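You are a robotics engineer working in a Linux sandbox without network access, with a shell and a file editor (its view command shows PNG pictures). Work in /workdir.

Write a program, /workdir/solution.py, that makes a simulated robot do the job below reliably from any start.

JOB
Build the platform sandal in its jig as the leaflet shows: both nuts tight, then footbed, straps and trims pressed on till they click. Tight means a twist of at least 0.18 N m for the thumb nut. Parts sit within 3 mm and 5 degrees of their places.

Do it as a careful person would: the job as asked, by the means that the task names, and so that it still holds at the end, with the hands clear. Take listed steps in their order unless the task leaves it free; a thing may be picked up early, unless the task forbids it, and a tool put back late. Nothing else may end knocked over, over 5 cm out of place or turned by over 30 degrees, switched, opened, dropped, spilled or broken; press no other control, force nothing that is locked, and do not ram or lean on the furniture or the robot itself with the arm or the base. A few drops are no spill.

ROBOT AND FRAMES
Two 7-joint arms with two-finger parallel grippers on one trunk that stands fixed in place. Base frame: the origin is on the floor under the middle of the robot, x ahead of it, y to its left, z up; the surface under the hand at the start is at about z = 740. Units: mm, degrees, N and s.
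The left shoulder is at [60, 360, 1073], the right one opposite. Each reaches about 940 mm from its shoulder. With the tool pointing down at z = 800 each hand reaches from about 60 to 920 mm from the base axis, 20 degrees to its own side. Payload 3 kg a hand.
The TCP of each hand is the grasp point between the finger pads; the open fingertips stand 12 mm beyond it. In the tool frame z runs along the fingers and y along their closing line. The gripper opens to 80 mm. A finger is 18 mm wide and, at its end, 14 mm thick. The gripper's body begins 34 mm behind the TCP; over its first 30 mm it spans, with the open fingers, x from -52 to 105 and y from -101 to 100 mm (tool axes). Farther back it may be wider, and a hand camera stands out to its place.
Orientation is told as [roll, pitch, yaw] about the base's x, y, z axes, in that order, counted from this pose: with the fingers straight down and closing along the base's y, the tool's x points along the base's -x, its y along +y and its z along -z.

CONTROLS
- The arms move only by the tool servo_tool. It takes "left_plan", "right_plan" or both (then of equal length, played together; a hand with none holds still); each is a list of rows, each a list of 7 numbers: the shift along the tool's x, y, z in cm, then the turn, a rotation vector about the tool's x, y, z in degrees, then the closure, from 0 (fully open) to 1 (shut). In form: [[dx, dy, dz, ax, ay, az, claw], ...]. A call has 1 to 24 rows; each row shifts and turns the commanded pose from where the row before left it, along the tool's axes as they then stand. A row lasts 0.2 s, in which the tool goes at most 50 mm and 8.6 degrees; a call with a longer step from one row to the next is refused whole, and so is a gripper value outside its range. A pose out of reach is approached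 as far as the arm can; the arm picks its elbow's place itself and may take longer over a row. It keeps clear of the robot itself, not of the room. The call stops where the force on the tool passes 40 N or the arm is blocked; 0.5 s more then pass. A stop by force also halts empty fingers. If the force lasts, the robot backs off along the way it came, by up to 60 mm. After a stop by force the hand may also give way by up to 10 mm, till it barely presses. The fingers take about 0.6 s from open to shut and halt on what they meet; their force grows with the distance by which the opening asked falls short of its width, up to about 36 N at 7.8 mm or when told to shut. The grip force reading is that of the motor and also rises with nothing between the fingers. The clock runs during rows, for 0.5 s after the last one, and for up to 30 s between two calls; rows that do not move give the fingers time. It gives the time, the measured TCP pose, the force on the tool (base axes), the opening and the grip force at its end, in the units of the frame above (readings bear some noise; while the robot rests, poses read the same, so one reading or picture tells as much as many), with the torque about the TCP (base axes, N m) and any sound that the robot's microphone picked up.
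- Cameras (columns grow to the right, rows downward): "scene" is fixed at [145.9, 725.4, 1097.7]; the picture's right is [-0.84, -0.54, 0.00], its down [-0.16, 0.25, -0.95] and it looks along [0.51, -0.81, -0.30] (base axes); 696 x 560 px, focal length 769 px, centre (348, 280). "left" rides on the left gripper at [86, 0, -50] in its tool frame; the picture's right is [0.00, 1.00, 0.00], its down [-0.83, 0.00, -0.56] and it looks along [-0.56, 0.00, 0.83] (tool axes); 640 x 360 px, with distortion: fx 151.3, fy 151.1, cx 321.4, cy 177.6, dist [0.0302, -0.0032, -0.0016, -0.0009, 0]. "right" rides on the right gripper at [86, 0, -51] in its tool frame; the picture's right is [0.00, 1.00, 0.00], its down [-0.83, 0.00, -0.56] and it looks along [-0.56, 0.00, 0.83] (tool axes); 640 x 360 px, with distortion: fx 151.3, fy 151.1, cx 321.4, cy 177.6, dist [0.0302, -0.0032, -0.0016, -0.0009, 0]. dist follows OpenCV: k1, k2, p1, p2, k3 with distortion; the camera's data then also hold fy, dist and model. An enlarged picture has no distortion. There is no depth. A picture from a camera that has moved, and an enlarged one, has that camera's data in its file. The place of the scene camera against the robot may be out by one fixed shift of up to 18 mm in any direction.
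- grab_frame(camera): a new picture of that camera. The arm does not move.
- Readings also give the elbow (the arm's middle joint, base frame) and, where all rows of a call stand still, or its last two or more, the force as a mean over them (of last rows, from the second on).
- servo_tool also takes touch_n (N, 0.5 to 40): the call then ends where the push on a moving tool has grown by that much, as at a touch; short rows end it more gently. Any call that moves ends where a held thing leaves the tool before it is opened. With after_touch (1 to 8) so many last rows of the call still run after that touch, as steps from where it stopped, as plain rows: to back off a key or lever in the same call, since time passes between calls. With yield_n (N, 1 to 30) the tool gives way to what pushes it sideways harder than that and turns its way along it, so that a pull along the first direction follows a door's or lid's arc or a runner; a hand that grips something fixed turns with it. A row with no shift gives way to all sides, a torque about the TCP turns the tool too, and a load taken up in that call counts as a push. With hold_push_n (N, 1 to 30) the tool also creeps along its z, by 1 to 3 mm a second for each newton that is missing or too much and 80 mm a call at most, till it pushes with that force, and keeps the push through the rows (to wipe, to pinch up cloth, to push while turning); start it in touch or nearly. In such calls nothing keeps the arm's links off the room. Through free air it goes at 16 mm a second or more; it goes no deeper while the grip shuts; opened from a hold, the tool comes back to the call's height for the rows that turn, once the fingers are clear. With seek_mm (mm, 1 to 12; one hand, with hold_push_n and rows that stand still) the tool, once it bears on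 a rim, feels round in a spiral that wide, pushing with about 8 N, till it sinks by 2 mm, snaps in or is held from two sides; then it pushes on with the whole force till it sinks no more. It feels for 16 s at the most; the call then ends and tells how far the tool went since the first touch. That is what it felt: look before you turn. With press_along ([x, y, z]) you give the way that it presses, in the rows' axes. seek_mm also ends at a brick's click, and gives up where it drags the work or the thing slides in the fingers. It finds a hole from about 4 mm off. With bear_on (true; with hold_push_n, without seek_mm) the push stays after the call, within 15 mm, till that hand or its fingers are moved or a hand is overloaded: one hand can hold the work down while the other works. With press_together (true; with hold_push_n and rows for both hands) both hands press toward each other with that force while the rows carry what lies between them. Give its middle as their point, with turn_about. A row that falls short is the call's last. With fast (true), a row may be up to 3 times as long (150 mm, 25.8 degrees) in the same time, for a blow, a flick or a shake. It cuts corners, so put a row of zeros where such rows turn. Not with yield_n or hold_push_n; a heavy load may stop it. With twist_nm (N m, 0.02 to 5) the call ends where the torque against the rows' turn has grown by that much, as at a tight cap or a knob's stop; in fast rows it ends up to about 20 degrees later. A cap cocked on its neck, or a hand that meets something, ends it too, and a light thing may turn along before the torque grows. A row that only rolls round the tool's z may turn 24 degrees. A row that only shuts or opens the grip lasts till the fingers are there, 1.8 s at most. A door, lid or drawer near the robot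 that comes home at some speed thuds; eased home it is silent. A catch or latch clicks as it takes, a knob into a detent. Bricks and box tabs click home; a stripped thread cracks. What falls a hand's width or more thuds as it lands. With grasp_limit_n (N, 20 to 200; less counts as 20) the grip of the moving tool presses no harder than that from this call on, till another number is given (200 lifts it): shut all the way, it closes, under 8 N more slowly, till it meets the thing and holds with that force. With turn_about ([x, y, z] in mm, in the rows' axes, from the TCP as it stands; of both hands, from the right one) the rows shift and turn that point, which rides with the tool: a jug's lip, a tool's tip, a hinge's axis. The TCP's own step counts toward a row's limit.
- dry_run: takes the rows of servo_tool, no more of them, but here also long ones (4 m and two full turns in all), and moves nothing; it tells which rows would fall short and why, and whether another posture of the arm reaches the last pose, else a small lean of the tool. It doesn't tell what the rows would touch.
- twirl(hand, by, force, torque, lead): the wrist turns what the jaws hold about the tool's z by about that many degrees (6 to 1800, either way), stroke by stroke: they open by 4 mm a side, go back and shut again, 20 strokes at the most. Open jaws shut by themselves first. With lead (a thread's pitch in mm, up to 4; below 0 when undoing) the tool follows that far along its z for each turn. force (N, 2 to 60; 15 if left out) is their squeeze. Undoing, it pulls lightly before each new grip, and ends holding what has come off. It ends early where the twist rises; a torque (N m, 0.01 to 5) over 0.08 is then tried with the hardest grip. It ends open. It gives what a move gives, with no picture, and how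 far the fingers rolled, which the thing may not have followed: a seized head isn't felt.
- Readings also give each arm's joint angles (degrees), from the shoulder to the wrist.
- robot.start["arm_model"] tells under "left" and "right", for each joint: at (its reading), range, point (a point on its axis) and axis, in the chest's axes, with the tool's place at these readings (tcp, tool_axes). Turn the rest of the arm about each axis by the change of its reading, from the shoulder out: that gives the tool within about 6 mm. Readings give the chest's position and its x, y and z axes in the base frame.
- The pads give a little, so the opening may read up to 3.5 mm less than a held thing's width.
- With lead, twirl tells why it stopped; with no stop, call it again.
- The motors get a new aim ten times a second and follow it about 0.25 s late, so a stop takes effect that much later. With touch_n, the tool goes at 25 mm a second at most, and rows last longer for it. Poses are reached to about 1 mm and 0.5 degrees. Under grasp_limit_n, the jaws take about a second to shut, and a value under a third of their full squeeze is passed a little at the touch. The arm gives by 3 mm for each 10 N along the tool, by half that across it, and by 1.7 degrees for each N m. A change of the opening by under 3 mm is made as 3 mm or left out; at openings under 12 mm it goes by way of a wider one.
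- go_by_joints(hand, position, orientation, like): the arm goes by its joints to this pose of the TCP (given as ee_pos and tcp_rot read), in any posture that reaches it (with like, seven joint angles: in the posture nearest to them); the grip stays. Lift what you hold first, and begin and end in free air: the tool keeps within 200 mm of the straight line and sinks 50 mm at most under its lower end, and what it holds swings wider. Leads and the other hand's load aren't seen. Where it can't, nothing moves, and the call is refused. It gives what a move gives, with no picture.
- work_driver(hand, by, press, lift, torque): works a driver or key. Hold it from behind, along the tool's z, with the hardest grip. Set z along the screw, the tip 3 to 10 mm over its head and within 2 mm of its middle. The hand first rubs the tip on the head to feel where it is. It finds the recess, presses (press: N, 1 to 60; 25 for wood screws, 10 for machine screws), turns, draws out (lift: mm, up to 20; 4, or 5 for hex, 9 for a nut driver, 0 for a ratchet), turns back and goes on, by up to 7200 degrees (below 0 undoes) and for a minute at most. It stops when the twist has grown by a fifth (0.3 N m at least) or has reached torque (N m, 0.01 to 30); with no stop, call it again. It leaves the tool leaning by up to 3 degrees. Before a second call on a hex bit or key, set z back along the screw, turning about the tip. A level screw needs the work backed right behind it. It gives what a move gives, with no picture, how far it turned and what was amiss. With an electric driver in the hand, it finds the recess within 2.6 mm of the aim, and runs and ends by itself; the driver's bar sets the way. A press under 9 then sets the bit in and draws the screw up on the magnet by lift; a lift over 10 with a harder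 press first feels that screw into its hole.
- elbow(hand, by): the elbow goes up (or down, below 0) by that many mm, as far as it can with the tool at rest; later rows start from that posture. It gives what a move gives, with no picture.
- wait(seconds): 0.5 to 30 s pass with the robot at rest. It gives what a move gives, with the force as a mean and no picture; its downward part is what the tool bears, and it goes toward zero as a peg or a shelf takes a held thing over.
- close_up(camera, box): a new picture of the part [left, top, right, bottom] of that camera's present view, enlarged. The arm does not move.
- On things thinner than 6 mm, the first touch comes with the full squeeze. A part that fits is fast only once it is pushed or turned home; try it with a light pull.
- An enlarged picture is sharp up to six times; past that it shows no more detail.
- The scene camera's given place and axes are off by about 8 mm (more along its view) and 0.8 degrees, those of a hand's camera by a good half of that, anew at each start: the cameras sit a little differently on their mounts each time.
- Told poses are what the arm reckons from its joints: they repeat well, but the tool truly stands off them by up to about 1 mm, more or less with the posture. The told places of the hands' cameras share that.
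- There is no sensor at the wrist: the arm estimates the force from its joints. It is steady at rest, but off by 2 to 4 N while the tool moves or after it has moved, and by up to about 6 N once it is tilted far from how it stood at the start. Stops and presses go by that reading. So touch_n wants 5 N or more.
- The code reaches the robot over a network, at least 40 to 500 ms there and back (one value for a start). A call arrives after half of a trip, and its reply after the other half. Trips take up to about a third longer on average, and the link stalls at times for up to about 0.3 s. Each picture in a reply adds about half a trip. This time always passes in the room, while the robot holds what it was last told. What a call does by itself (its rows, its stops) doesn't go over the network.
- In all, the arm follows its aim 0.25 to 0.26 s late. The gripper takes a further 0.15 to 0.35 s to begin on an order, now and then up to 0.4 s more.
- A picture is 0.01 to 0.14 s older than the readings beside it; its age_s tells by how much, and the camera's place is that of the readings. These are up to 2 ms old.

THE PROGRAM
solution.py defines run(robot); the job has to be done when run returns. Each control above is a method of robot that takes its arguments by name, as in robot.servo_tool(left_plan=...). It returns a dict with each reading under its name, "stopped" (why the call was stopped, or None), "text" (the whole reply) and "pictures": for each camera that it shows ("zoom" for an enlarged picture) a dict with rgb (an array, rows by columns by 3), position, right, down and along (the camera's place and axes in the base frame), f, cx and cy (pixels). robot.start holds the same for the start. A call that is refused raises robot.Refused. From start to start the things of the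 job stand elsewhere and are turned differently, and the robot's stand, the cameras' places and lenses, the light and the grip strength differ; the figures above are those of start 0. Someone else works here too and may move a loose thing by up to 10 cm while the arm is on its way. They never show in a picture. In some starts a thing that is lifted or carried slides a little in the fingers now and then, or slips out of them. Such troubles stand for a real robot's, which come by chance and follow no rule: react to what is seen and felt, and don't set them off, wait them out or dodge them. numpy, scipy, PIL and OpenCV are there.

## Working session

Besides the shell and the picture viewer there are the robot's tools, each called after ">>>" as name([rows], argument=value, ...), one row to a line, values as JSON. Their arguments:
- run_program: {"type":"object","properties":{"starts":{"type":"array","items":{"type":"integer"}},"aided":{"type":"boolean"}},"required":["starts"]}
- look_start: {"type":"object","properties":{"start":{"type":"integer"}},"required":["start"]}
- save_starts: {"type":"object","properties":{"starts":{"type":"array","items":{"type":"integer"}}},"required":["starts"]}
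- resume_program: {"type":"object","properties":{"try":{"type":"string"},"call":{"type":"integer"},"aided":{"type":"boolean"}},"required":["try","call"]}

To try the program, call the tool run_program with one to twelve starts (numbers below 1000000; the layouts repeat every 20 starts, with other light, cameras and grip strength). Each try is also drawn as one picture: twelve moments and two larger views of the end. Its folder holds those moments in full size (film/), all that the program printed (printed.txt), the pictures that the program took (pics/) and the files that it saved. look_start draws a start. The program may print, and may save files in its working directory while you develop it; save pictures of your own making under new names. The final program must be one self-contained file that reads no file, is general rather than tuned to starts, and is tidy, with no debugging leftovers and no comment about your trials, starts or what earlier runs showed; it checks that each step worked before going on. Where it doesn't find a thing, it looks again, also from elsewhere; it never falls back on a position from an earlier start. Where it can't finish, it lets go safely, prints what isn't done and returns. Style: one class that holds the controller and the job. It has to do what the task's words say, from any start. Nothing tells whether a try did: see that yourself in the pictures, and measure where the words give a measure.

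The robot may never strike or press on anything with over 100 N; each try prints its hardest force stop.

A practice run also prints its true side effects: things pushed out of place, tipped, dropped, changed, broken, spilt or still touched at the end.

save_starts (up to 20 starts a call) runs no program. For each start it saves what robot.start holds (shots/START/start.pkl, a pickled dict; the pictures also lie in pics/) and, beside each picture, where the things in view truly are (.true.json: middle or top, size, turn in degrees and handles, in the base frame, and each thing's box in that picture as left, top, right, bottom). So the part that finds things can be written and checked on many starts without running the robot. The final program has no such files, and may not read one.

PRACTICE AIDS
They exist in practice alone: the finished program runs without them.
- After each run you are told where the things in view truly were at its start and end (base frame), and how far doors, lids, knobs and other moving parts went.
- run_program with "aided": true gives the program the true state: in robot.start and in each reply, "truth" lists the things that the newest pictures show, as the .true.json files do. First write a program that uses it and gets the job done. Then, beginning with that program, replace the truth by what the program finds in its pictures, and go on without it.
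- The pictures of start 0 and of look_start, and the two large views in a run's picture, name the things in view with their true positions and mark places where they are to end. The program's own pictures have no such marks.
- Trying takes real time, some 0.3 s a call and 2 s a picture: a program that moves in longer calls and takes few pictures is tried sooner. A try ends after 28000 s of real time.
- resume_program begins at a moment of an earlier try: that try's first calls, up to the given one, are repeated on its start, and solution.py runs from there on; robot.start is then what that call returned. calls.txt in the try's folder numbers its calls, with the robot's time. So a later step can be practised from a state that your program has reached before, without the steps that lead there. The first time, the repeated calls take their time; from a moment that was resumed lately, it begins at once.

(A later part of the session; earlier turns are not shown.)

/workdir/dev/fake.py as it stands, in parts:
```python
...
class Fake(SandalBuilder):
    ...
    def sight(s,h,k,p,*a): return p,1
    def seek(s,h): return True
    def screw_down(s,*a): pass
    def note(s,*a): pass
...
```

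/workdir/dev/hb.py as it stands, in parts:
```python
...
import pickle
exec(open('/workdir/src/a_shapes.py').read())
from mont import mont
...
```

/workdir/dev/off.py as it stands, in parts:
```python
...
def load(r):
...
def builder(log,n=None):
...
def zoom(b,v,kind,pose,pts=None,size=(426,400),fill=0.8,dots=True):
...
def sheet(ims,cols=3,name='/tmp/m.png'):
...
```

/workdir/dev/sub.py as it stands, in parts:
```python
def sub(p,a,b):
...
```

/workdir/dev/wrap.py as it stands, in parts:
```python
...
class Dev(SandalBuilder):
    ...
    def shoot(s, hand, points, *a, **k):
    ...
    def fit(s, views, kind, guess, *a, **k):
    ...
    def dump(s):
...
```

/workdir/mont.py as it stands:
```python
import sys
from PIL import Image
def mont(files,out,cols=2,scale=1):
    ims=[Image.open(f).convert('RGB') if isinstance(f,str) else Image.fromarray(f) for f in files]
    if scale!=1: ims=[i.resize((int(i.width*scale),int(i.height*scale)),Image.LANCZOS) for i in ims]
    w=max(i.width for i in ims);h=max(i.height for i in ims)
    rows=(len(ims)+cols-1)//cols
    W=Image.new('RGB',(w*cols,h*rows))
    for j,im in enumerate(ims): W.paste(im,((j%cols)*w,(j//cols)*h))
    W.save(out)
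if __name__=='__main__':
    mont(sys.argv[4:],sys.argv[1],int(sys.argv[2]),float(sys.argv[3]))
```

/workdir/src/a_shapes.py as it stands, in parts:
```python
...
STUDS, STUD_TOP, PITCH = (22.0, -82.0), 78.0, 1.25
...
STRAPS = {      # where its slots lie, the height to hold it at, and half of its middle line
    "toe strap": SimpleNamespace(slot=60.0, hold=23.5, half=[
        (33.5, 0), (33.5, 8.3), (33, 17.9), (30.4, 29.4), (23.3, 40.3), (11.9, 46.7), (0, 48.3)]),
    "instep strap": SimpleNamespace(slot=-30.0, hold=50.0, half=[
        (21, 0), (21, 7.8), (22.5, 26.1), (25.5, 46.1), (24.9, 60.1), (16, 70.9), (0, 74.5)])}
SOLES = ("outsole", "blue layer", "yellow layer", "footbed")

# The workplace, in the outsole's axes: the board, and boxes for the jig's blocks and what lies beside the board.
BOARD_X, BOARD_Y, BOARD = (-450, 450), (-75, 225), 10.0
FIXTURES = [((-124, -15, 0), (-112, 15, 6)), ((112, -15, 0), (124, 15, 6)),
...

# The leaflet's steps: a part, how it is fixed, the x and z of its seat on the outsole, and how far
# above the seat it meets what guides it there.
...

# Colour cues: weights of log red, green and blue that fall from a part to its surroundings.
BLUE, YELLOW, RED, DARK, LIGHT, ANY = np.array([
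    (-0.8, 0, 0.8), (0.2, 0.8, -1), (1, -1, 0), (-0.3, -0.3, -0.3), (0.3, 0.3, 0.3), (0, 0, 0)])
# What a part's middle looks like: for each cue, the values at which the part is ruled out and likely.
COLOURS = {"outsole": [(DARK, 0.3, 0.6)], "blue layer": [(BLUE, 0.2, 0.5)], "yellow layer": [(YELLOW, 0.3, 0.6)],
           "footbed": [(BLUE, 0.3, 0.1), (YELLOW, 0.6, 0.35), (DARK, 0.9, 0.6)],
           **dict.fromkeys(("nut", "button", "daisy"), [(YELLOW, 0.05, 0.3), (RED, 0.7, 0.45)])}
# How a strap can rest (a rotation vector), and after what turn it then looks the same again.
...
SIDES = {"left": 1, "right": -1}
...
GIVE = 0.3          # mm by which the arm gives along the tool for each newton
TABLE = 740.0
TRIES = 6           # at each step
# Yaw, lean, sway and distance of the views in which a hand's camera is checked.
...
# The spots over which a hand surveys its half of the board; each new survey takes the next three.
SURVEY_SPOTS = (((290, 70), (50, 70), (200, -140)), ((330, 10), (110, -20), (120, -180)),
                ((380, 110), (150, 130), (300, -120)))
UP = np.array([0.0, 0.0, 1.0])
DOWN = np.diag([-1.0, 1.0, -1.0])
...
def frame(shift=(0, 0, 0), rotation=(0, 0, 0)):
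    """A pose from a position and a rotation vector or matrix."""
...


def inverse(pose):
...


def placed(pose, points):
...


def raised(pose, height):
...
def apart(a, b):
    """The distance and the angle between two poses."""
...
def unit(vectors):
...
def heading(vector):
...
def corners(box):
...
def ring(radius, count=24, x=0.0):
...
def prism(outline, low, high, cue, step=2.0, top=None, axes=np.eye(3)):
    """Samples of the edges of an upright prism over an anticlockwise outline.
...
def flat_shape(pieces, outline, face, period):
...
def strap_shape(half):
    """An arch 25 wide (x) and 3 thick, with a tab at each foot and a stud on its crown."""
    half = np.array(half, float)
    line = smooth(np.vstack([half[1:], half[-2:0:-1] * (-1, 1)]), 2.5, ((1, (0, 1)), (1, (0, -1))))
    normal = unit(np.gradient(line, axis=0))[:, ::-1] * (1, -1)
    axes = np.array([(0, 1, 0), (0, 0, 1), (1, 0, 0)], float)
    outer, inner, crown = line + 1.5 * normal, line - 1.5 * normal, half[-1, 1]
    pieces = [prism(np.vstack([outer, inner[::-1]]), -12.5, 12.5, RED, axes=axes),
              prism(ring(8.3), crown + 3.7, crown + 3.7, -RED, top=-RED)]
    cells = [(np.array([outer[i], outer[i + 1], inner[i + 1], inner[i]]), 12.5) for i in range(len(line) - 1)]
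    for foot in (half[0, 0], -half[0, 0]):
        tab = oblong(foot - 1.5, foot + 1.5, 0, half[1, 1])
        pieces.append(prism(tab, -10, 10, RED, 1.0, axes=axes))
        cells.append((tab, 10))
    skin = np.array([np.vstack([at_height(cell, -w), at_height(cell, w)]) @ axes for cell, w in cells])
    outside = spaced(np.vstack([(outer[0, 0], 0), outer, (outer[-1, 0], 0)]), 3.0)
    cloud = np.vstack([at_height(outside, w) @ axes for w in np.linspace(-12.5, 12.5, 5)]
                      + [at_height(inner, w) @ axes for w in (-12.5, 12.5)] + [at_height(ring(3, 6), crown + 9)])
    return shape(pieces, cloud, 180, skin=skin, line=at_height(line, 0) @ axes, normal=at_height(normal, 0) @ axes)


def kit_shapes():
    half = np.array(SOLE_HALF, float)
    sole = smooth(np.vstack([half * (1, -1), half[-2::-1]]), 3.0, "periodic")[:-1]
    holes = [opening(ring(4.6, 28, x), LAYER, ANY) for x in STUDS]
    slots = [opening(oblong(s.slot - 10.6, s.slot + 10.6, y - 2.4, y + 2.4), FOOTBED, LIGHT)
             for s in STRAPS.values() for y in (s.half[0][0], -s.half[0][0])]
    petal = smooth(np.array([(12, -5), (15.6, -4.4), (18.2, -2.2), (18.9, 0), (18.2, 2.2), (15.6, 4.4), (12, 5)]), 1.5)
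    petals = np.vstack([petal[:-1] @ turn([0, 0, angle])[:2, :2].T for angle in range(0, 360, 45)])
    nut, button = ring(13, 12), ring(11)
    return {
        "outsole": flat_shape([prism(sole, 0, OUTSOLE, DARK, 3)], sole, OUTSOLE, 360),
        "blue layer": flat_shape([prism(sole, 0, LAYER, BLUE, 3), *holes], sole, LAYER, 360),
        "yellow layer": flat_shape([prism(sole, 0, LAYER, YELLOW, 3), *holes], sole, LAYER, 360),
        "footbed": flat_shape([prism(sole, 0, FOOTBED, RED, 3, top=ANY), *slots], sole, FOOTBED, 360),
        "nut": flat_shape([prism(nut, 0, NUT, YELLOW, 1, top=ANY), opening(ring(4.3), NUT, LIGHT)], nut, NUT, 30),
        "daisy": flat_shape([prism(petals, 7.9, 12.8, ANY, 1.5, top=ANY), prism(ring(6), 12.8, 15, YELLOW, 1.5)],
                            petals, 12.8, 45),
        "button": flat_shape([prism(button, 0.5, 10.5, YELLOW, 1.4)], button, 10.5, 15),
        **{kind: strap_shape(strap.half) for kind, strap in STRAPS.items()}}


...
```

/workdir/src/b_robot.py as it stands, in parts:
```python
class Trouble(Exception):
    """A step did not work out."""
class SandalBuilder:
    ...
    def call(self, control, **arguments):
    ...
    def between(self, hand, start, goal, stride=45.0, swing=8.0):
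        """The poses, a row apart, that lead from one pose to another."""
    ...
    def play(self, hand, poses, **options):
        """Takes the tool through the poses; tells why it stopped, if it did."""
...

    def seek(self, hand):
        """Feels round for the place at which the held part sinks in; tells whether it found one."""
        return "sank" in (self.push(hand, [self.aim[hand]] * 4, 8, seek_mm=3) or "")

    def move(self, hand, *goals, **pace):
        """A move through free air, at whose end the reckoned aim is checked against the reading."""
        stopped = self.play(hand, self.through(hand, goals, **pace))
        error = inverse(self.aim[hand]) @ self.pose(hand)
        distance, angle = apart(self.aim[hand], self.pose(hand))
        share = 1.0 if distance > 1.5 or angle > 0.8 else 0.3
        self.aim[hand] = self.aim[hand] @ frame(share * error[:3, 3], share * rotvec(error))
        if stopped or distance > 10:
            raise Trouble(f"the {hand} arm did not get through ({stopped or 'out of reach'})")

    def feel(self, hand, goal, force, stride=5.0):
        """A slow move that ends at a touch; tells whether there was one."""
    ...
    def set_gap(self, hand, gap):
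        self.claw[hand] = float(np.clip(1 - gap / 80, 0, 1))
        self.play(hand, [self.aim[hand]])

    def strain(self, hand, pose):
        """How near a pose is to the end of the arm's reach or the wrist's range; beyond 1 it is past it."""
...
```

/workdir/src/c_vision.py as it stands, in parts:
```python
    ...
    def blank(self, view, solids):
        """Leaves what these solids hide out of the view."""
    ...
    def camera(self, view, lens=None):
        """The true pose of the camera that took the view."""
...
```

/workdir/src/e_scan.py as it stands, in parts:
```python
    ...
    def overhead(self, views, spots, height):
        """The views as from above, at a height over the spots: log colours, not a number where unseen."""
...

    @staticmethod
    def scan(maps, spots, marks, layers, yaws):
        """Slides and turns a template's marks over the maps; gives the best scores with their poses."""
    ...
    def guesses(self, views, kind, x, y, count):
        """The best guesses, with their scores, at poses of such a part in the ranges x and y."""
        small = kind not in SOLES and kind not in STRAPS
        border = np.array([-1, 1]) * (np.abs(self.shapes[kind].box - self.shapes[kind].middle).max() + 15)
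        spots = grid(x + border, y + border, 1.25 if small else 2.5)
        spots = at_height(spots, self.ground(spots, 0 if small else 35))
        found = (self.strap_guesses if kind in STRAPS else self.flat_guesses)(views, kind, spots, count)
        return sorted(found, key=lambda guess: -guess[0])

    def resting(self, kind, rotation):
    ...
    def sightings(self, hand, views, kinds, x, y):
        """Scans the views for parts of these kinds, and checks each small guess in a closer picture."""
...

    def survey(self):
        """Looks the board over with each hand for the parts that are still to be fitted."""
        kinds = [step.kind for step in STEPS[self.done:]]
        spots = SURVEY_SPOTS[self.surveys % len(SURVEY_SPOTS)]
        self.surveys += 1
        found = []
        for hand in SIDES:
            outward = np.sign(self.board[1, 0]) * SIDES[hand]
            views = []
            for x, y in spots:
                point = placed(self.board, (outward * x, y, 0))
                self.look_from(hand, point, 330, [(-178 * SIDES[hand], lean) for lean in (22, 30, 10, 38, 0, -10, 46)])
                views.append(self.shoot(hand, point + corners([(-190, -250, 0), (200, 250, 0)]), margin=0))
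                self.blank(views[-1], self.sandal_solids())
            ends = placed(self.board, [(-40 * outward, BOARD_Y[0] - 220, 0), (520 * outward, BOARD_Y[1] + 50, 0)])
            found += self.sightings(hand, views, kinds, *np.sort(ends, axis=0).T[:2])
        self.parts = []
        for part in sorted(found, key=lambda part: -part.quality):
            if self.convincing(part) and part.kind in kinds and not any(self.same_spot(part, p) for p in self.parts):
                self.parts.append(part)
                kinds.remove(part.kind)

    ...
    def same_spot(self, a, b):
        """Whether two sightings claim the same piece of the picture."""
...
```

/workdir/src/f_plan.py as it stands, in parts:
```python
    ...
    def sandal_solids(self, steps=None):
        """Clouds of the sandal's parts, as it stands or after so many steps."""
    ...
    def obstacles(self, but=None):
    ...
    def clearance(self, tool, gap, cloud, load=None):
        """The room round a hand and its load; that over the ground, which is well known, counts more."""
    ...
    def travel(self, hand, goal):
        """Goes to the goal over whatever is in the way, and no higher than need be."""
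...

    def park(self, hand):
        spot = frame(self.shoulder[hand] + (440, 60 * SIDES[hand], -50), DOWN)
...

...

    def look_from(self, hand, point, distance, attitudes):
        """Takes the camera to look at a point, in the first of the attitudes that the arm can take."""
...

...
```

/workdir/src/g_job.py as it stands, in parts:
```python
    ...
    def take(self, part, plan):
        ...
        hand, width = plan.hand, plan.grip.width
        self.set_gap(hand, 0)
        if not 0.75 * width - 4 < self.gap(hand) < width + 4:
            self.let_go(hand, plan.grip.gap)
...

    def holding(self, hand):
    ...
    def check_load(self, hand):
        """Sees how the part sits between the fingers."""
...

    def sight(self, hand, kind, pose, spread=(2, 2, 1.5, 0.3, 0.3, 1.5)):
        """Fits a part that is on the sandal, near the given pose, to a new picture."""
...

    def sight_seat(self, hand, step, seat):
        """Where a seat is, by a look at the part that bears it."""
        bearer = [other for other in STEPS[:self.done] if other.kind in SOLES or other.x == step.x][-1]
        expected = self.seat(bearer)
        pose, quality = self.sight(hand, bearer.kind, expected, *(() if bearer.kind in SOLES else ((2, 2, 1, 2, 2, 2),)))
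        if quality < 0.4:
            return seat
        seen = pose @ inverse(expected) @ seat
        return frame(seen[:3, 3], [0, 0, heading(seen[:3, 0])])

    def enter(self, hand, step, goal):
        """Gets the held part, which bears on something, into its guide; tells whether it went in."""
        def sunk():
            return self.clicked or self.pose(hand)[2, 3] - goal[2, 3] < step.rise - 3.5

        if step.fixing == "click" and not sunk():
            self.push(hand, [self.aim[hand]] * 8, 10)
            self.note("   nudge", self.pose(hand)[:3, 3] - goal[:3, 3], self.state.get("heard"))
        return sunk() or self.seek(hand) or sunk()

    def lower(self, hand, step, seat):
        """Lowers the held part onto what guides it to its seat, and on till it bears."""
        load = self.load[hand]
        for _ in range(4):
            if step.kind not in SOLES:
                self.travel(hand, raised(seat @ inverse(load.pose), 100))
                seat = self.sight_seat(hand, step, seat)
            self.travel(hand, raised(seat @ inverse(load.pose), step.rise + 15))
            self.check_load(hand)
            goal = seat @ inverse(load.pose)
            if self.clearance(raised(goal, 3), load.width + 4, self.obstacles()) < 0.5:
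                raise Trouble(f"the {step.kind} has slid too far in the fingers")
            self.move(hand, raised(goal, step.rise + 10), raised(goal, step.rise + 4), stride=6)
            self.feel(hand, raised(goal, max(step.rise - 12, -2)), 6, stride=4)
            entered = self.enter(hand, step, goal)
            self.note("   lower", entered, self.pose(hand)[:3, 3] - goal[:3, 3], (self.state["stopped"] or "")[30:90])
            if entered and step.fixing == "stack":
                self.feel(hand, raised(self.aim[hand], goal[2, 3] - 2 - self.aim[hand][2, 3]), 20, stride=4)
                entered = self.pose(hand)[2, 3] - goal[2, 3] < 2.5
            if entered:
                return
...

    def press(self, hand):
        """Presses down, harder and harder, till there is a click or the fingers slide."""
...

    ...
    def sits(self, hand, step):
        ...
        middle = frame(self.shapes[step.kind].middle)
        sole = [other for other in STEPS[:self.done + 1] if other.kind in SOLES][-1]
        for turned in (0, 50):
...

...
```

```bash
cd /workdir/dev; cat bias.py; python bias.py 021; for s in 21 24 25 26 28 30 31; do grep -A14 "STEP 10 daisy" ../runs/021_start$s/notes.txt | grep -E "take|load|sight|lower" | tail -6| cut -d' ' -f3- | cut -c1-100; echo; done
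```

```text
from off import *
from collections import defaultdict
S=kit_shapes();D=defaultdict(list)
for d in sorted(sum([glob.glob(f'/workdir/runs/{r}_*') for r in sys.argv[1:]],[])):
    log=pickle.load(open(d+'/log.pkl','rb'))
    vs={e['n']:e for e in log if 'view' in e}
    for e in log:
        if 'fit' in e and len(e['views'])==1 and e['q']>0.5:
            v=vs[e['views'][0]];tag=v['tag'];T=v['view']['tool'];m=S[e['fit']].middle
            dp=placed(e['pose'],m)-placed(e['guess'],m);r=T[:3,:3].T@rotvec(e['pose']@inverse(e['guess']))
            k='load1' if 'take/check' in tag else 'load2' if 'check_load' in tag else 'seat' if 'sight_seat' in tag else 'sits' if 'sits' in tag else None
            if k and slant(T)<3: D[k,e['fit']].append(np.r_[T[:3,:3].T@dp,r,e['q']])
for k in sorted(D):
    a=np.array(D[k]);print(f'{k[0]:6}{k[1]:13}',len(a),np.round(np.median(a,0),2).tolist(),'sd',np.round(1.48*np.median(abs(a-np.median(a,0)),0)[:6],2).tolist())
load1 blue layer    33 [-0.24, 0.03, -0.3, -0.04, -0.01, 0.06, 0.85] sd [0.55, 0.29, 0.49, 0.2, 0.26, 0.25]
load1 button        21 [0.18, 0.0, -0.15, 0.01, -1.63, -0.0, 0.72] sd [0.45, 0.14, 0.63, 0.1, 1.3, 0.01]
load1 daisy         18 [0.67, 0.07, -0.64, 0.08, -0.02, 0.03, 0.69] sd [0.51, 0.36, 0.51, 0.48, 0.22, 0.15]
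load1 footbed       11 [0.23, 0.0, -0.4, -0.15, -0.07, -0.02, 0.84] sd [0.49, 0.22, 0.38, 0.08, 0.2, 0.21]
load1 instep strap  7 [0.41, 0.01, -0.49, 0.31, -0.03, -0.05, 0.79] sd [0.27, 0.3, 0.1, 0.08, 0.23, 0.56]
load1 nut           29 [0.18, 0.06, -0.79, -0.02, -0.24, 0.04, 0.92] sd [0.67, 0.43, 0.45, 0.1, 0.29, 0.2]
load1 toe strap     3 [0.95, -0.3, -1.3, -0.19, 0.08, 0.01, 0.81] sd [0.92, 0.08, 0.6, 0.79, 0.19, 0.29]
load1 yellow layer  21 [0.03, -0.03, -0.1, -0.03, 0.01, 0.07, 0.92] sd [0.65, 0.27, 0.48, 0.15, 0.28, 0.2]
load2 blue layer    33 [0.07, 0.04, 0.05, 0.05, -0.02, -0.0, 0.86] sd [0.1, 0.08, 0.08, 0.18, 0.08, 0.05]
load2 button        3 [0.05, -0.01, -0.05, 0.03, -1.06, -0.0, 0.82] sd [0.23, 0.04, 0.11, 0.06, 0.31, 0.0]
load2 daisy         23 [0.11, 0.02, -0.12, -0.1, 0.75, -0.02, 0.64] sd [0.25, 0.03, 0.2, 0.24, 0.5, 0.07]
load2 footbed       10 [0.04, 0.03, -0.01, 0.07, -0.04, -0.07, 0.85] sd [0.07, 0.03, 0.08, 0.23, 0.05, 0.03]
load2 instep strap  1 [-0.67, 0.11, 0.04, -0.12, -0.65, -0.02, 0.68] sd [0.0, 0.0, 0.0, 0.0, 0.0, 0.0]
load2 nut           23 [0.28, 0.03, -0.16, 0.03, 0.24, 0.03, 0.92] sd [0.22, 0.03, 0.14, 0.09, 0.4, 0.24]
load2 toe strap     1 [0.28, 0.09, -0.09, 0.16, -0.32, 0.13, 0.81] sd [0.0, 0.0, 0.0, 0.0, 0.0, 0.0]
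load2 yellow layer  24 [0.0, 0.03, 0.07, 0.06, -0.06, 0.01, 0.9] sd [0.05, 0.11, 0.08, 0.13, 0.09, 0.07]
seat  blue layer    23 [0.01, -0.09, 0.51, -0.0, 0.01, 0.07, 0.75] sd [0.66, 0.53, 0.46, 0.01, 0.03, 0.28]
seat  footbed       2 [0.19, -0.24, 0.08, 0.0, -0.0, -0.29, 0.84] sd [0.28, 0.81, 1.05, 0.01, 0.05, 0.28]
seat  instep strap  3 [-1.16, -0.23, -0.09, 0.57, -0.0, 0.02, 0.63] sd [0.17, 0.22, 0.17, 0.14, 0.09, 0.06]
seat  toe strap     12 [-0.75, 0.17, -0.26, 0.05, -0.53, -0.25, 0.59] sd [0.64, 0.52, 0.11, 0.28, 0.19, 0.16]
sits  blue layer    50 [0.33, -0.2, 0.52, -0.04, -0.13, 0.01, 0.8] sd [0.75, 0.53, 0.48, 0.14, 0.27, 0.27]
sits  button        7 [0.05, 0.2, -0.46, -0.04, 0.06, 0.52, 0.84] sd [0.13, 0.14, 0.04, 0.05, 0.02, 0.25]
sits  daisy         10 [1.15, 0.43, -0.7, -0.06, -0.18, 0.15, 0.72] sd [1.2, 1.14, 0.66, 0.05, 0.44, 0.75]
sits  footbed       52 [0.15, -0.13, 0.77, 0.03, -0.24, 0.03, 0.64] sd [0.82, 0.59, 1.21, 0.23, 0.39, 0.28]
sits  instep strap  10 [-0.05, 0.15, -0.04, 0.02, 0.09, 0.11, 0.61] sd [0.49, 0.23, 0.35, 0.27, 0.05, 0.35]
sits  nut           20 [0.0, 0.27, -0.8, -0.02, -0.32, -0.79, 0.82] sd [0.7, 0.68, 0.47, 0.15, 0.19, 2.51]
sits  toe strap     10 [-0.95, 0.01, -0.93, 0.02, -0.08, 0.03, 0.76] sd [0.5, 0.25, 0.41, 0.12, 0.18, 0.36]
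sits  yellow layer  21 [-0.12, -0.17, -0.15, 0.01, -0.11, 0.1, 0.87] sd [0.67, 0.41, 0.52, 0.08, 0.15, 0.13]
  load q0.69 [ 0.8  0.  -0.4] [-0.2  0.   0.1] gap 36.5
  sight toe strap q0.59 [1.2 0.7 0.5] [ 0.1 -0.4  0.4]
  load q0.64 [-0.  -0.1  0.1] [0.1 0.5 0.1] gap 36.5
   lower True [-1.9 -0.2  0.9] 
  sight footbed q0.50 [ 0.7  0.4 -0.8] [ 0.7 -0.7  0.2]
  sight daisy q0.75 [-0.3  1.1  0.6] [-0.   0.2 -0. ]

take daisy right w 37.64192464409748 [ 567. -346.  766.   -0.   -0.   45.] cost 2.6
  load q0.73 [0.8 0.  0.4] [-0.  -0.1  0.2] gap 36.6
  sight toe strap q0.60 [-0.6 -0.3  0.2] [ 0.  -0.4  0.4]
  load q0.67 [-0.2  0.  -0. ] [-0.1  0.7 -0.2] gap 36.6
   lower True [-0.8 -0.9  0.9] 
  sight footbed q0.53 [-0.6 -1.5 -1.1] [ 0.6 -0.7 -0.2]

take daisy right w 37.64192464409748 [ 740. -153.  765.   -0.    0.  180.] cost 3.6
  load q0.71 [ 0.6 -0.1 -0.6] [-0.4  0.   0.1] gap 36.6
  sight toe strap q0.54 [1.4 0.5 0.1] [-0.  -0.5  0.1]
  load q0.64 [-0.3 -0.   0.1] [-0.6  0.8 -0.1] gap 36.6
   lower True [-1.2  0.2  1.3] 
  sight footbed q0.55 [ 1.1  0.3 -0.5] [ 0.4 -0.8  0.5]

take daisy right w 37.64192464409748 [ 691. -102.  765.   -0.    0.  180.] cost 2.8
  load q0.62 [ 0.9  0.5 -1.4] [ 1.1 -0.3 -0.1] gap 36.6
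  sight toe strap q0.61 [0.8 0.5 0.4] [-0.  -0.7 -0.1]
  load q0.54 [ 0.4  0.1 -0.3] [ 0.2  1.2 -0.1] gap 36.6
   lower True [-3.4  0.2  1.8] 
  sight footbed q0.55 [-1.2 -0.2  0.1] [-0.2  0.5  0.2]

take daisy right w 37.64192464409748 [ 754. -246.  765.    0.    0.   89.] cost 2.6
  load q0.68 [ 0.2 -0.3 -0.8] [-0.3  0.2 -0. ] gap 36.6
  sight toe strap q0.58 [ 2.1 -0.2  0.3] [-0.5 -0.7  0.2]
  load q0.65 [ 0.3  0.  -0.4] [-0.   0.7  0.1] gap 36.6
   lower True [-4.1 -0.7  2.3] 
  sight footbed q0.61 [ 1.  -0.4 -0.1] [ 0.2 -1.1 -0.3]

take daisy left w 37.64192464409748 [655. 183. 767.  -0.  -0. -60.] cost 2.6
  load q0.69 [ 1.6 -0.1 -0.7] [0.1 0.2 0.1] gap 36.6
  sight toe strap q0.57 [1.6 0.  0.3] [-0.1 -0.3  0.3]
  load q0.61 [ 0.5 -0.  -0.4] [0.  0.2 0.1] gap 36.6
   lower True [-2.1 -0.3  2.4] 
  sight footbed q0.57 [-0.7 -1.1  0.3] [ 0.3 -1.2  0.2]

take daisy right w 37.64192464409748 [ 741. -151.  766.   -0.    0.  180.] cost 2.9
  load q0.68 [ 0.8 -0.  -1. ] [-0.7 -0.2 -0.2] gap 36.6
  sight toe strap q0.64 [0.6 0.3 0.2] [-0.4 -0.5  0.4]
  load q0.61 [-0.1 -0.   0.1] [-0.4  0.9 -0.1] gap 36.6
   lower True [-3.5  0.3  1.6] 
  sight footbed q0.46 [-0.5 -0.  -0.8] [ 0.5 -0.4  0.2]
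```

```bash
cd /workdir/dev; cat > /tmp/a.py <<'E'
from off import *
import pickle
D=[]
for d in sorted(glob.glob('/workdir/runs/021_*')):
    log,V=load(d);vs={v.n:v for v in V};b=builder(log);seen=set()
    for e in log:
        if e.get('fit') in STRAPS and len(e['views'])==1 and e['q']>0.45:
            v=vs[e['views'][0]];k='seat' if 'sight_seat' in v.tag else 'sits' if 'sits' in v.tag else None
            if k and (k,e['fit']) not in seen: seen.add((k,e['fit']));D.append((k,e['fit'],v,e['guess'],e['pose']))
pickle.dump(D,open('/tmp/strapviews.pkl','wb'))
b=builder(log);ims=[]
for k,kind,v,g,p in D:
    if k=='seat' and kind=='toe strap' and len(ims)<4 or k=='sits' and kind=='toe strap' and 4<=len(ims)<6: ims.append(zoom(b,v,kind,p,size=(640,480),fill=0.95))
sheet(ims,3)
E
python - < /tmp/a.py
```

```text
(no output)
```

View /tmp/m.png

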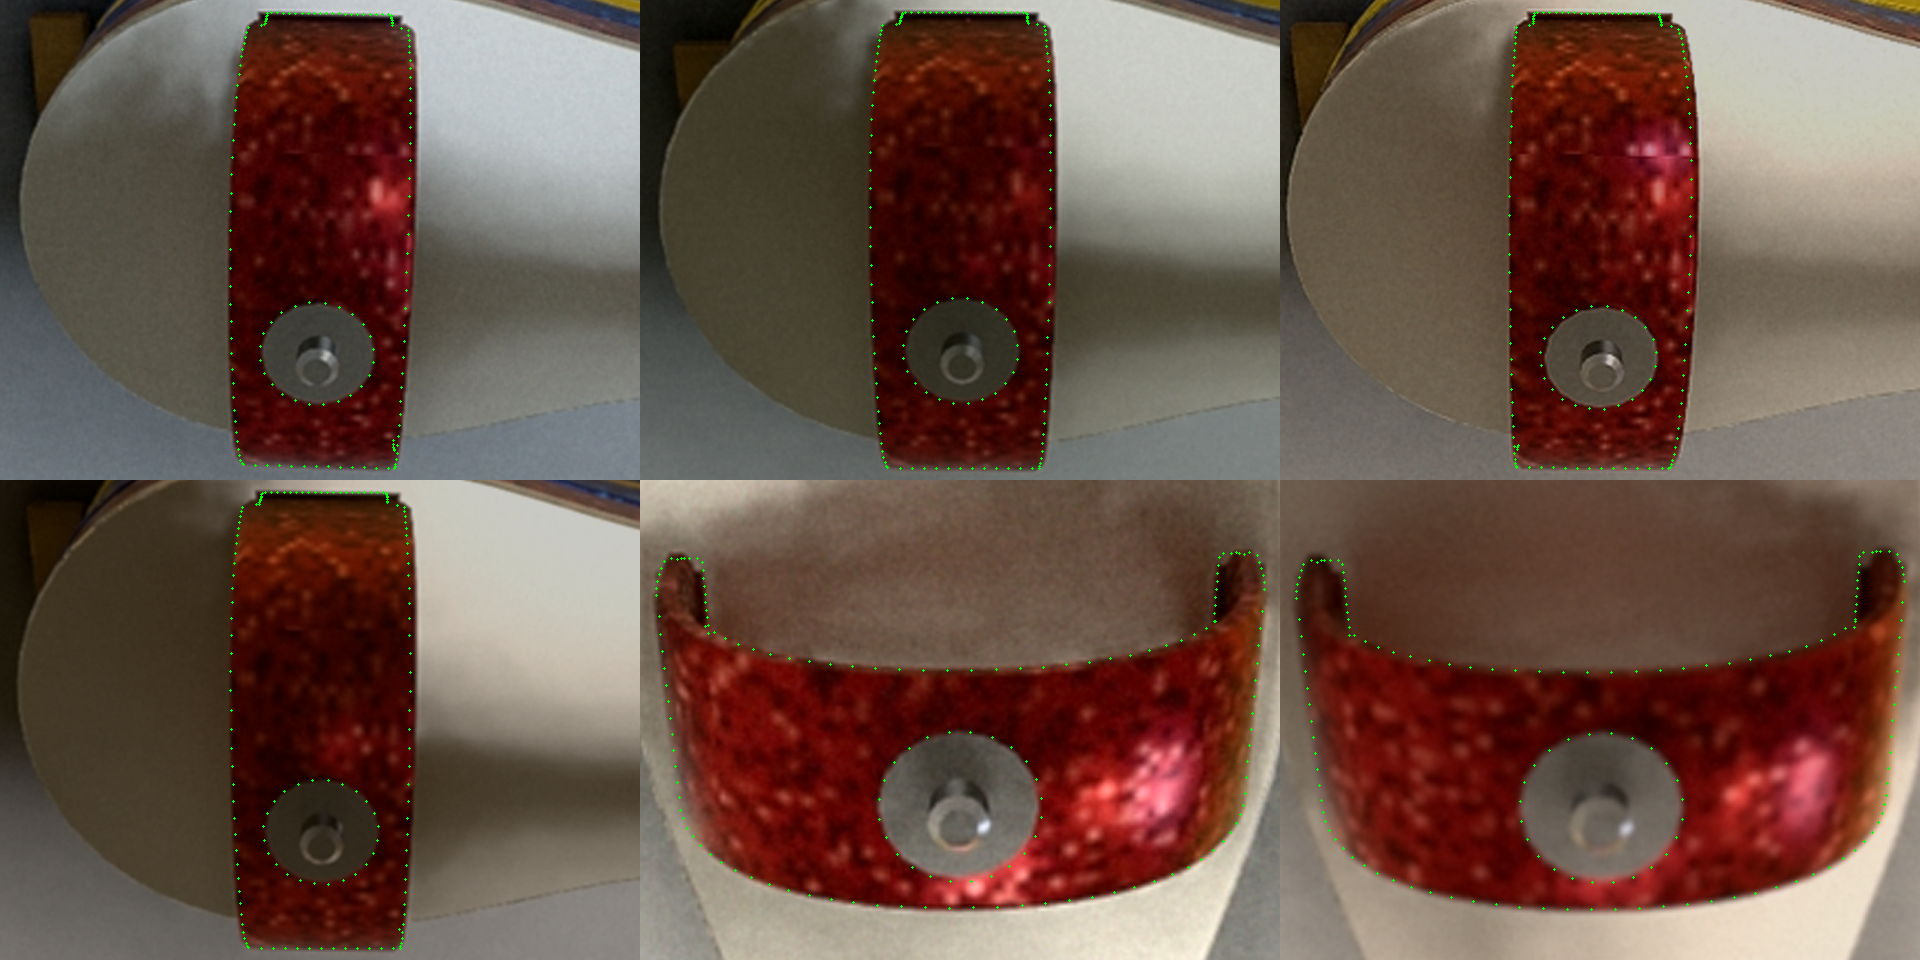

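```bash
cd /workdir/dev; cat > /tmp/a.py <<'E'
from off import *
from collections import defaultdict
R=defaultdict(list)
for d in sorted(glob.glob('/workdir/runs/021_*')):
    log,V=load(d);vs={v.n:v for v in V};b=builder(log);seen=set()
    r=ring(8.3,32);b.shapes['plate']=flat_shape([prism(r,0,0,-RED,top=-RED)],r,0,15)
    for e in log:
        if e.get('fit') in STRAPS and len(e['views'])==1 and e['q']>0.45:
            v=vs[e['views'][0]];k='seat' if 'sight_seat' in v.tag else 'sits' if 'sits' in v.tag else None
            if k and (k,e['fit']) not in seen:
                seen.add((k,e['fit']));b.lens[v.hand]=v.lens
                g=raised(e['guess'],STRAPS[e['fit']].half[-1][1]+3.7)
                p,q=b.fit([v],'plate',g,(2,2,0.01,0.1,0.1,0.1))
                ray=g[:3,3]-b.camera(v)[:3,3];u=unit(ray*(1,1,0));dp=p[:3,3]-g[:3,3];t=np.hypot(*ray[:2])/-ray[2]
                p2,q2=b.fit([v],'plate',g,(2,2,10,0.1,0.1,0.1))
                R[k,e['fit']].append((dp@u,dp@np.cross(UP,u),t,q,p2[2,3]-g[2,3]))
np.set_printoptions(precision=2)
for k,a in R.items(): a=np.array(a);print(k,'\n',a.T,'\nmedian',np.median(a,0))
E
python - < /tmp/a.py
```

```text
('sits', 'toe strap') 
 [[ 0.94  0.73  1.13  1.06  0.22 -0.    1.18  0.49  0.76  1.03]
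 [ 0.24  0.23  0.01 -0.1  -0.2  -0.29 -0.13  0.35 -0.11 -0.31]
 [ 0.46  0.46  0.46  0.46  0.46  0.47  0.46  0.46  0.46  0.47]
 [ 0.78  0.73  0.65  0.76  0.77  0.95  0.82  0.77  0.89  0.81]
 [-0.19 -0.71  0.79 -0.12 -1.69 -0.66 -0.12 -0.89 -0.49 -0.31]] 
median [ 0.85 -0.1   0.46  0.78 -0.4 ]
('sits', 'instep strap') 
 [[ 0.52 -0.33  0.41 -0.26 -0.02 -0.26  0.03  0.93 -0.22  0.02]
 [-0.28  0.67  0.02  0.37  0.6   0.37  0.04  0.03  0.01 -0.02]
 [ 0.51  0.51  0.5   0.51  0.51  0.51  0.5   0.51  0.51  0.51]
 [ 0.74  0.77  0.62  0.59  0.87  0.88  0.86  0.8   0.71  0.82]
 [-1.39 -2.3  -1.03 -2.94 -1.54 -1.67 -1.66 -0.62 -2.75 -1.63]] 
median [-0.    0.04  0.51  0.79 -1.64]
('seat', 'toe strap') 
 [[ 0.81  0.81  0.94 -0.97  0.88  0.34  1.49  1.18  0.24  0.27]
 [ 0.65  0.75  0.4  -0.17  0.65  0.49  0.1   0.34  0.74 -0.05]
 [ 0.52  0.48  0.54  0.5   0.55  0.52  0.52  0.5   0.52  0.53]
 [ 0.83  0.8   0.72  0.82  0.87  0.98  0.78  0.77  0.94  0.87]
 [-0.14 -0.35  0.22 -3.01 -0.09 -0.1   1.06  0.63 -0.81 -1.15]] 
median [ 0.81  0.45  0.52  0.83 -0.12]
('seat', 'instep strap') 
 [[ 0.95  0.79  0.68 -0.03  0.58  0.43  1.08]
 [-0.    0.5  -0.04  0.84 -0.4   0.52  0.11]
 [ 0.48  0.53  0.52  0.48  0.52  0.52  0.49]
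 [ 0.73  0.6   0.83  0.92  0.86  0.61  0.87]
 [-0.17  0.44 -0.63 -1.05 -0.74 -0.42 -0.  ]] 
median [ 0.68  0.11  0.52  0.83 -0.42]
```

```bash
cd /workdir/dev; cat > /tmp/a.py <<'E'
from sub import *
A='src/a_shapes.py'
between(A,"# The leaflet's steps:","# Colour cues",'''# The leaflet's steps: a part, how it is fixed, the x and z of its seat on the outsole, how far above
# the seat it meets what guides it there, and by how much it must sink from that to be in the guide.
Step = namedtuple("Step", "kind fixing x z rise sink")
STEPS = [*(Step(f"{colour} layer", "stack", 0, 8 + 12 * index, 70 - 12 * index, 4.5)
           for index, colour in enumerate(("blue", "yellow", "blue", "yellow", "blue"))),
         *(Step("nut", "screw", x, 68, 11, 1.4) for x in STUDS), Step("footbed", "click", 0, 69, 9, 3.5),
         Step("toe strap", "click", 60, 75.5, 10.5, 3.5), Step("instep strap", "click", -30, 75.5, 10.5, 3.5),
         Step("daisy", "click", 60, 127.5, 5.5, 2.2), Step("button", "click", -30, 153.5, 5.5, 2.2)]

''')
sub(A,'''SOLES = ("outsole", "blue layer", "yellow layer", "footbed")
''','''SOLES = ("outsole", "blue layer", "yellow layer", "footbed")
TRIMS = ("daisy", "button")
PLATE = 1.3         # how far the plate round a strap's stud lies under the seat of its trim
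''')
sub(A,'''{"outsole": [(DARK, 0.3, 0.6)], "blue layer": [(BLUE, 0.2, 0.5)], "yellow layer": [(YELLOW, 0.3, 0.6)],
''','''{"outsole": [(DARK, 0.3, 0.6), (BLUE, 0.4, 0.2)],
           "blue layer": [(BLUE, 0.2, 0.5)], "yellow layer": [(YELLOW, 0.1, 0.3)],
''')
sub(A,'("nut", "button", "daisy")','("nut", *TRIMS)')
between(A,"SURVEY_SPOTS = ","UP = ",'''SURVEY_SPOTS = (((290, 70), (50, 70), (200, -140)), ((380, 110), (150, 130), (300, -120)),
                ((330, 40), (100, 100), (120, -180)))
# A spiral of sideways shifts at which a part is offered to its guide, one after the other.
HOPS = [0.65 * np.sqrt(k % 16) * np.array([np.cos(2.4 * k), np.sin(2.4 * k), 0]) for k in range(48)]

''')
sub(A,'crown + 3.7, crown + 3.7','crown + 2.5, crown + 2.5')
sub(A,'(15.6, -4.4), (18.2, -2.2), (18.9, 0), (18.2, 2.2), (15.6, 4.4)','(15.7, -4.4), (18.3, -2.2), (19, 0), (18.3, 2.2), (15.7, 4.4)')
sub(A,'''prism(petals, 7.9, 12.8, ANY, 1.5, top=ANY), prism(ring(6), 12.8, 15, YELLOW, 1.5)],
                            petals, 12.8, 45),''','''prism(petals, 8.9, 13.8, ANY, 1.5, top=ANY), prism(ring(6), 13.8, 16, YELLOW, 1.5)],
                            petals, 13.8, 45),''')
sub(A,"nut, button = ring(13, 12), ring(11)","nut, button, plate = ring(13, 12), ring(11), ring(8.3, 32)")
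sub(A,'''        **{kind: strap_shape''','''        "plate": flat_shape([prism(plate, 0, 0, -RED, top=-RED)], plate, 0, 360),
        **{kind: strap_shape''')
sub(A,'''TABLE = 740.0
''','''PARK = (560, 160, 15)       # from the left shoulder
UPRIGHT = (16, 10, 0, 110, 0, 60, 16)       # about the left arm's joint angles there, with the elbow up
TABLE = 740.0
''')
B='src/b_robot.py'
between(B,"    def seek(","    def move(","")
sub(B,'''        self.play(hand, [self.aim[hand]])

''','''        if self.play(hand, [self.aim[hand]]):       # a stop halts the fingers
            self.play(hand, [self.aim[hand]])

''')
F='src/f_plan.py'
between(F,"    def park(","    def look_from(",'''    def wound(self, hand):
        """Whether the arm has drifted far from the posture in which its joints have room to all sides."""
        return abs(self.state[f"{hand}_joint angles"][2]) > 50

    def park(self, hand):
        side = SIDES[hand]
        spot = frame(self.shoulder[hand] + np.multiply(PARK, (1, side, 1)), DOWN)
        if apart(self.aim[hand], spot)[0] > 10:
            self.travel(hand, spot)
        if self.wound(hand):
            self.call("go_by_joints", hand=hand, position=self.state[f"{hand}_ee_pos"],
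                      orientation=self.state[f"{hand}_tcp_rot"], like=(np.resize((side, 1), 7) * UPRIGHT).tolist())
            self.aim[hand] = self.pose(hand)

    def make_way(self, hand):
        """Takes the other arm aside, and unwinds this one."""
        for each in SIDES:
            if each != hand or self.wound(hand):
                self.park(each)

''')
S='src/e_scan.py'
sub(S,'''        return sorted(found, key=lambda guess: -guess[0])
''','''        low, high = np.transpose([x, y])
        middles = [placed(pose, self.shapes[kind].middle)[:2] for _, pose in found]
        return sorted((guess for guess, middle in zip(found, middles) if all(low - 15 < middle) and all(middle < high + 15)),
                      key=lambda guess: -guess[0])
''')
between(S,"    def survey(","    @staticmethod\n    def convincing",'''    def look_round(self, hand, kinds):
        """Looks the hand's half of the board over; gives all that might be a part of these kinds."""
        outward = np.sign(self.board[1, 0]) * SIDES[hand]
        views = []
        for x, y in SURVEY_SPOTS[self.surveys % len(SURVEY_SPOTS)]:
            point = placed(self.board, (outward * x, y, 0))
            try:
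                self.look_from(hand, point, 330, [(-178 * SIDES[hand], lean) for lean in (22, 30, 10, 38, 0, -10, 46)])
            except Trouble:
                continue
            views.append(self.shoot(hand, point + corners([(-190, -250, 0), (200, 250, 0)]), margin=0))
            self.blank(views[-1], self.sandal_solids())
        ends = placed(self.board, [(-40 * outward, BOARD_Y[0] - 220, 0), (520 * outward, BOARD_Y[1] + 50, 0)])
        return self.sightings(hand, views, kinds, *np.sort(ends, axis=0).T[:2]) if views else []

    def survey(self):
        """Finds the parts that are still to be fitted; while one is in doubt, looks again from elsewhere."""
        found = []
        for _ in SURVEY_SPOTS:
            kinds = [step.kind for step in STEPS[self.done:]]
            for hand in SIDES:
                found += filter(self.convincing, self.look_round(hand, kinds))
            self.surveys += 1
            self.parts = []
            for part in sorted(found, key=lambda part: -part.quality):
                if part.kind in kinds and not any(self.same_spot(part, other) for other in self.parts):
                    self.parts.append(part)
                    kinds.remove(part.kind)
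            if not kinds and self.parts[-1].quality > 0.5:
                return

''')
G='src/g_job.py'
between(G,"    def sight_seat(","    def press(",'''    def sight_seat(self, hand, step, seat):
        """Where a seat is, by a look at what bears it."""
        if step.kind in TRIMS:
            expected = raised(self.seat(step), -PLATE)
            pose, quality = self.sight(hand, "plate", expected, (2, 2, 0.2, 0.1, 0.1, 0.01))
        else:
            expected = self.seat(self.top_sole(self.done))
            pose, quality = self.sight(hand, self.top_sole(self.done).kind, expected, (2, 2, 1.5, 0.3, 0.3, 1.5))
        seen = pose @ inverse(expected) @ frame(self.seat(step)[:3, 3], seat[:3, :3])
        return frame(seen[:3, 3], [0, 0, heading(seen[:3, 0])]) if quality > 0.4 else seat

    @staticmethod
    def top_sole(steps):
        return [step for step in STEPS[:steps] if step.kind in SOLES][-1]

    def lower(self, hand, step, seat):
        """Lowers the held part into its guide till it bears; where it misses, lifts it and tries beside that.

        It never rubs sideways, which would tip the tall sandal out of its jig.
        """
        load, top = self.load[hand], step.rise
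        for count, hop in enumerate(HOPS):
            if count % 8 == 0 and step.kind not in SOLES:
                self.travel(hand, raised(seat @ inverse(load.pose), 100))
                seat = self.sight_seat(hand, step, seat)
            if count % 8 == 0 or step.kind in (*SOLES, *STRAPS):
                self.travel(hand, raised(seat @ inverse(load.pose), step.rise + 15))
                self.check_load(hand)
            goal = frame(hop) @ seat @ inverse(load.pose)
            if self.clearance(raised(goal, 3), load.width + 4, self.obstacles()) < 0.5:
                raise Trouble(f"the {step.kind} has slid too far in the fingers")
            self.move(hand, raised(goal, step.rise + 7), raised(goal, step.rise + 4), stride=6)
            self.feel(hand, raised(goal, max(step.rise - 12, -2)), 6, stride=4)
            height = self.pose(hand)[2, 3] - goal[2, 3]
            self.note("   hop", count, goal[:3, :3].T @ hop, goal[:3, :3].T @ (self.pose(hand)[:3, 3] - goal[:3, 3] + hop) , round(height, 1), self.clicked)
            if not self.holding(hand):
                raise Trouble(f"the {step.kind} has slipped out of the fingers")
            top = np.clip(height, top, step.rise + 1.5)
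            if self.clicked or height < top - step.sink and (step.fixing != "stack" or self.slide_home(hand, goal)):
                return
            self.move(hand, raised(goal, step.rise + 7), stride=15)
        raise Trouble(f"the {step.kind} would not go onto its seat")

    def slide_home(self, hand, goal):
        """Slides a layer down the studs; tells whether it got to the goal."""
        self.feel(hand, raised(goal, -2), 20, stride=4)
        return self.pose(hand)[2, 3] - goal[2, 3] < 2.5

''')
sub(G,"def sight(self, hand, kind, pose, spread=(2, 2, 1.5, 0.3, 0.3, 1.5)):","def sight(self, hand, kind, pose, spread):")
sub(G,"sole = [other for other in STEPS[:self.done + 1] if other.kind in SOLES][-1]","sole = self.top_sole(self.done + 1)")
sub(G,"            self.seek(hand)\n","")
sub(G,'''        self.set_gap(hand, 0)
        if not 0.75''','''        self.set_gap(hand, 0)
        if not 0.75''')
E
python - < /tmp/a.py; sed -i 's/^    def seek(s,h): return True$//' fake.py
cat > /tmp/a.py <<'E'
from off import *
for d in sorted(glob.glob('/workdir/runs/02[01]_*')):
    log,V=load(d);b=builder(log);v=V[0];b.board=b.sandal=None;b.lens[v.hand]=v.lens
    G=b.guesses([v],'outsole',600+np.array([-220,220]),180+np.array([-400,400]),2)
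    t=[t['centre'] for t in v.truth or [] if 'outsole' in t['name']]
    print(d[-7:],t,[(round(float(s),2),g[:2,3].round().tolist(),round(b.fit([v],'outsole',g,(10,10,10,1,1,5))[1],2)) for s,g in G], (b.overhead([v],np.array([[[t[0][0]+15,t[0][1],750.]]]),8)@np.array([DARK,BLUE]).T).round(2).tolist() if t else '')
E
python - < /tmp/a.py
```

```text
_start0 [[580.0, -80.0, 789.0]] [(0.88, [583.0, -74.0], 0.95), (0.5, [598.0, -124.0], 0.42)] [[[[1.09, -0.23]]]]
start10 [[580.0, -30.0, 789.0]] [(0.88, [583.0, -29.0], 0.96), (0.56, [793.0, 16.0], 0.36)] [[[[1.11, -0.2]]]]
_start2 [[680.0, -130.0, 789.0]] [(0.87, [676.0, -129.0], 0.95), (0.53, [663.0, -174.0], 0.42)] [[[[1.27, 0.08]]]]
start20 [[580.0, -80.0, 789.0]] [(0.87, [581.0, -87.0], 0.96), (0.53, [596.0, -137.0], 0.42)] [[[[1.21, 0.19]]]]
start21 [[580.0, -80.0, 789.0]] [(0.88, [576.0, -74.0], 0.95), (0.54, [763.0, -99.0], 0.33)] [[[[1.16, 0.02]]]]
start23 [[580.0, -30.0, 789.0]] [(0.9, [581.0, -24.0], 0.96), (0.61, [788.0, -77.0], 0.39)] [[[[1.2, -0.17]]]]
start24 [[580.0, -130.0, 789.0]] [(0.87, [586.0, -132.0], 0.95), (0.58, [793.0, -84.0], 0.32)] [[[[1.18, -0.17]]]]
start25 [[630.0, -180.0, 789.0]] [(0.86, [633.0, -179.0], 0.94), (0.53, [636.0, -77.0], 0.31)] [[[[0.81, -0.2]]]]
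start26 [[580.0, -130.0, 789.0]] [(0.88, [583.0, -132.0], 0.94), (0.54, [788.0, -112.0], 0.39)] [[[[1.21, -0.13]]]]
start27 [[580.0, -180.0, 789.0]] [(0.86, [583.0, -174.0], 0.94), (0.55, [786.0, -142.0], 0.27)] [[[[1.23, -0.18]]]]
start28 [[680.0, -30.0, 789.0]] [(0.88, [676.0, -22.0], 0.94), (0.49, [663.0, -74.0], 0.4)] [[[[1.03, -0.14]]]]
start29 [[580.0, -130.0, 789.0]] [(0.83, [578.0, -119.0], 0.93), (0.55, [793.0, -109.0], 0.37)] [[[[1.18, -0.2]]]]
start30 [[580.0, -30.0, 789.0]] [(0.89, [586.0, -27.0], 0.96), (0.59, [786.0, 1.0], 0.42)] [[[[1.02, -0.23]]]]
start31 [[630.0, -180.0, 789.0]] [(0.87, [636.0, -182.0], 0.95)] [[[[0.33, -0.05]]]]
start35 [[630.0, -80.0, 789.0]] [(0.89, [633.0, -79.0], 0.95), (0.54, [636.0, 21.0], 0.3)] [[[[1.37, -0.11]]]]
```

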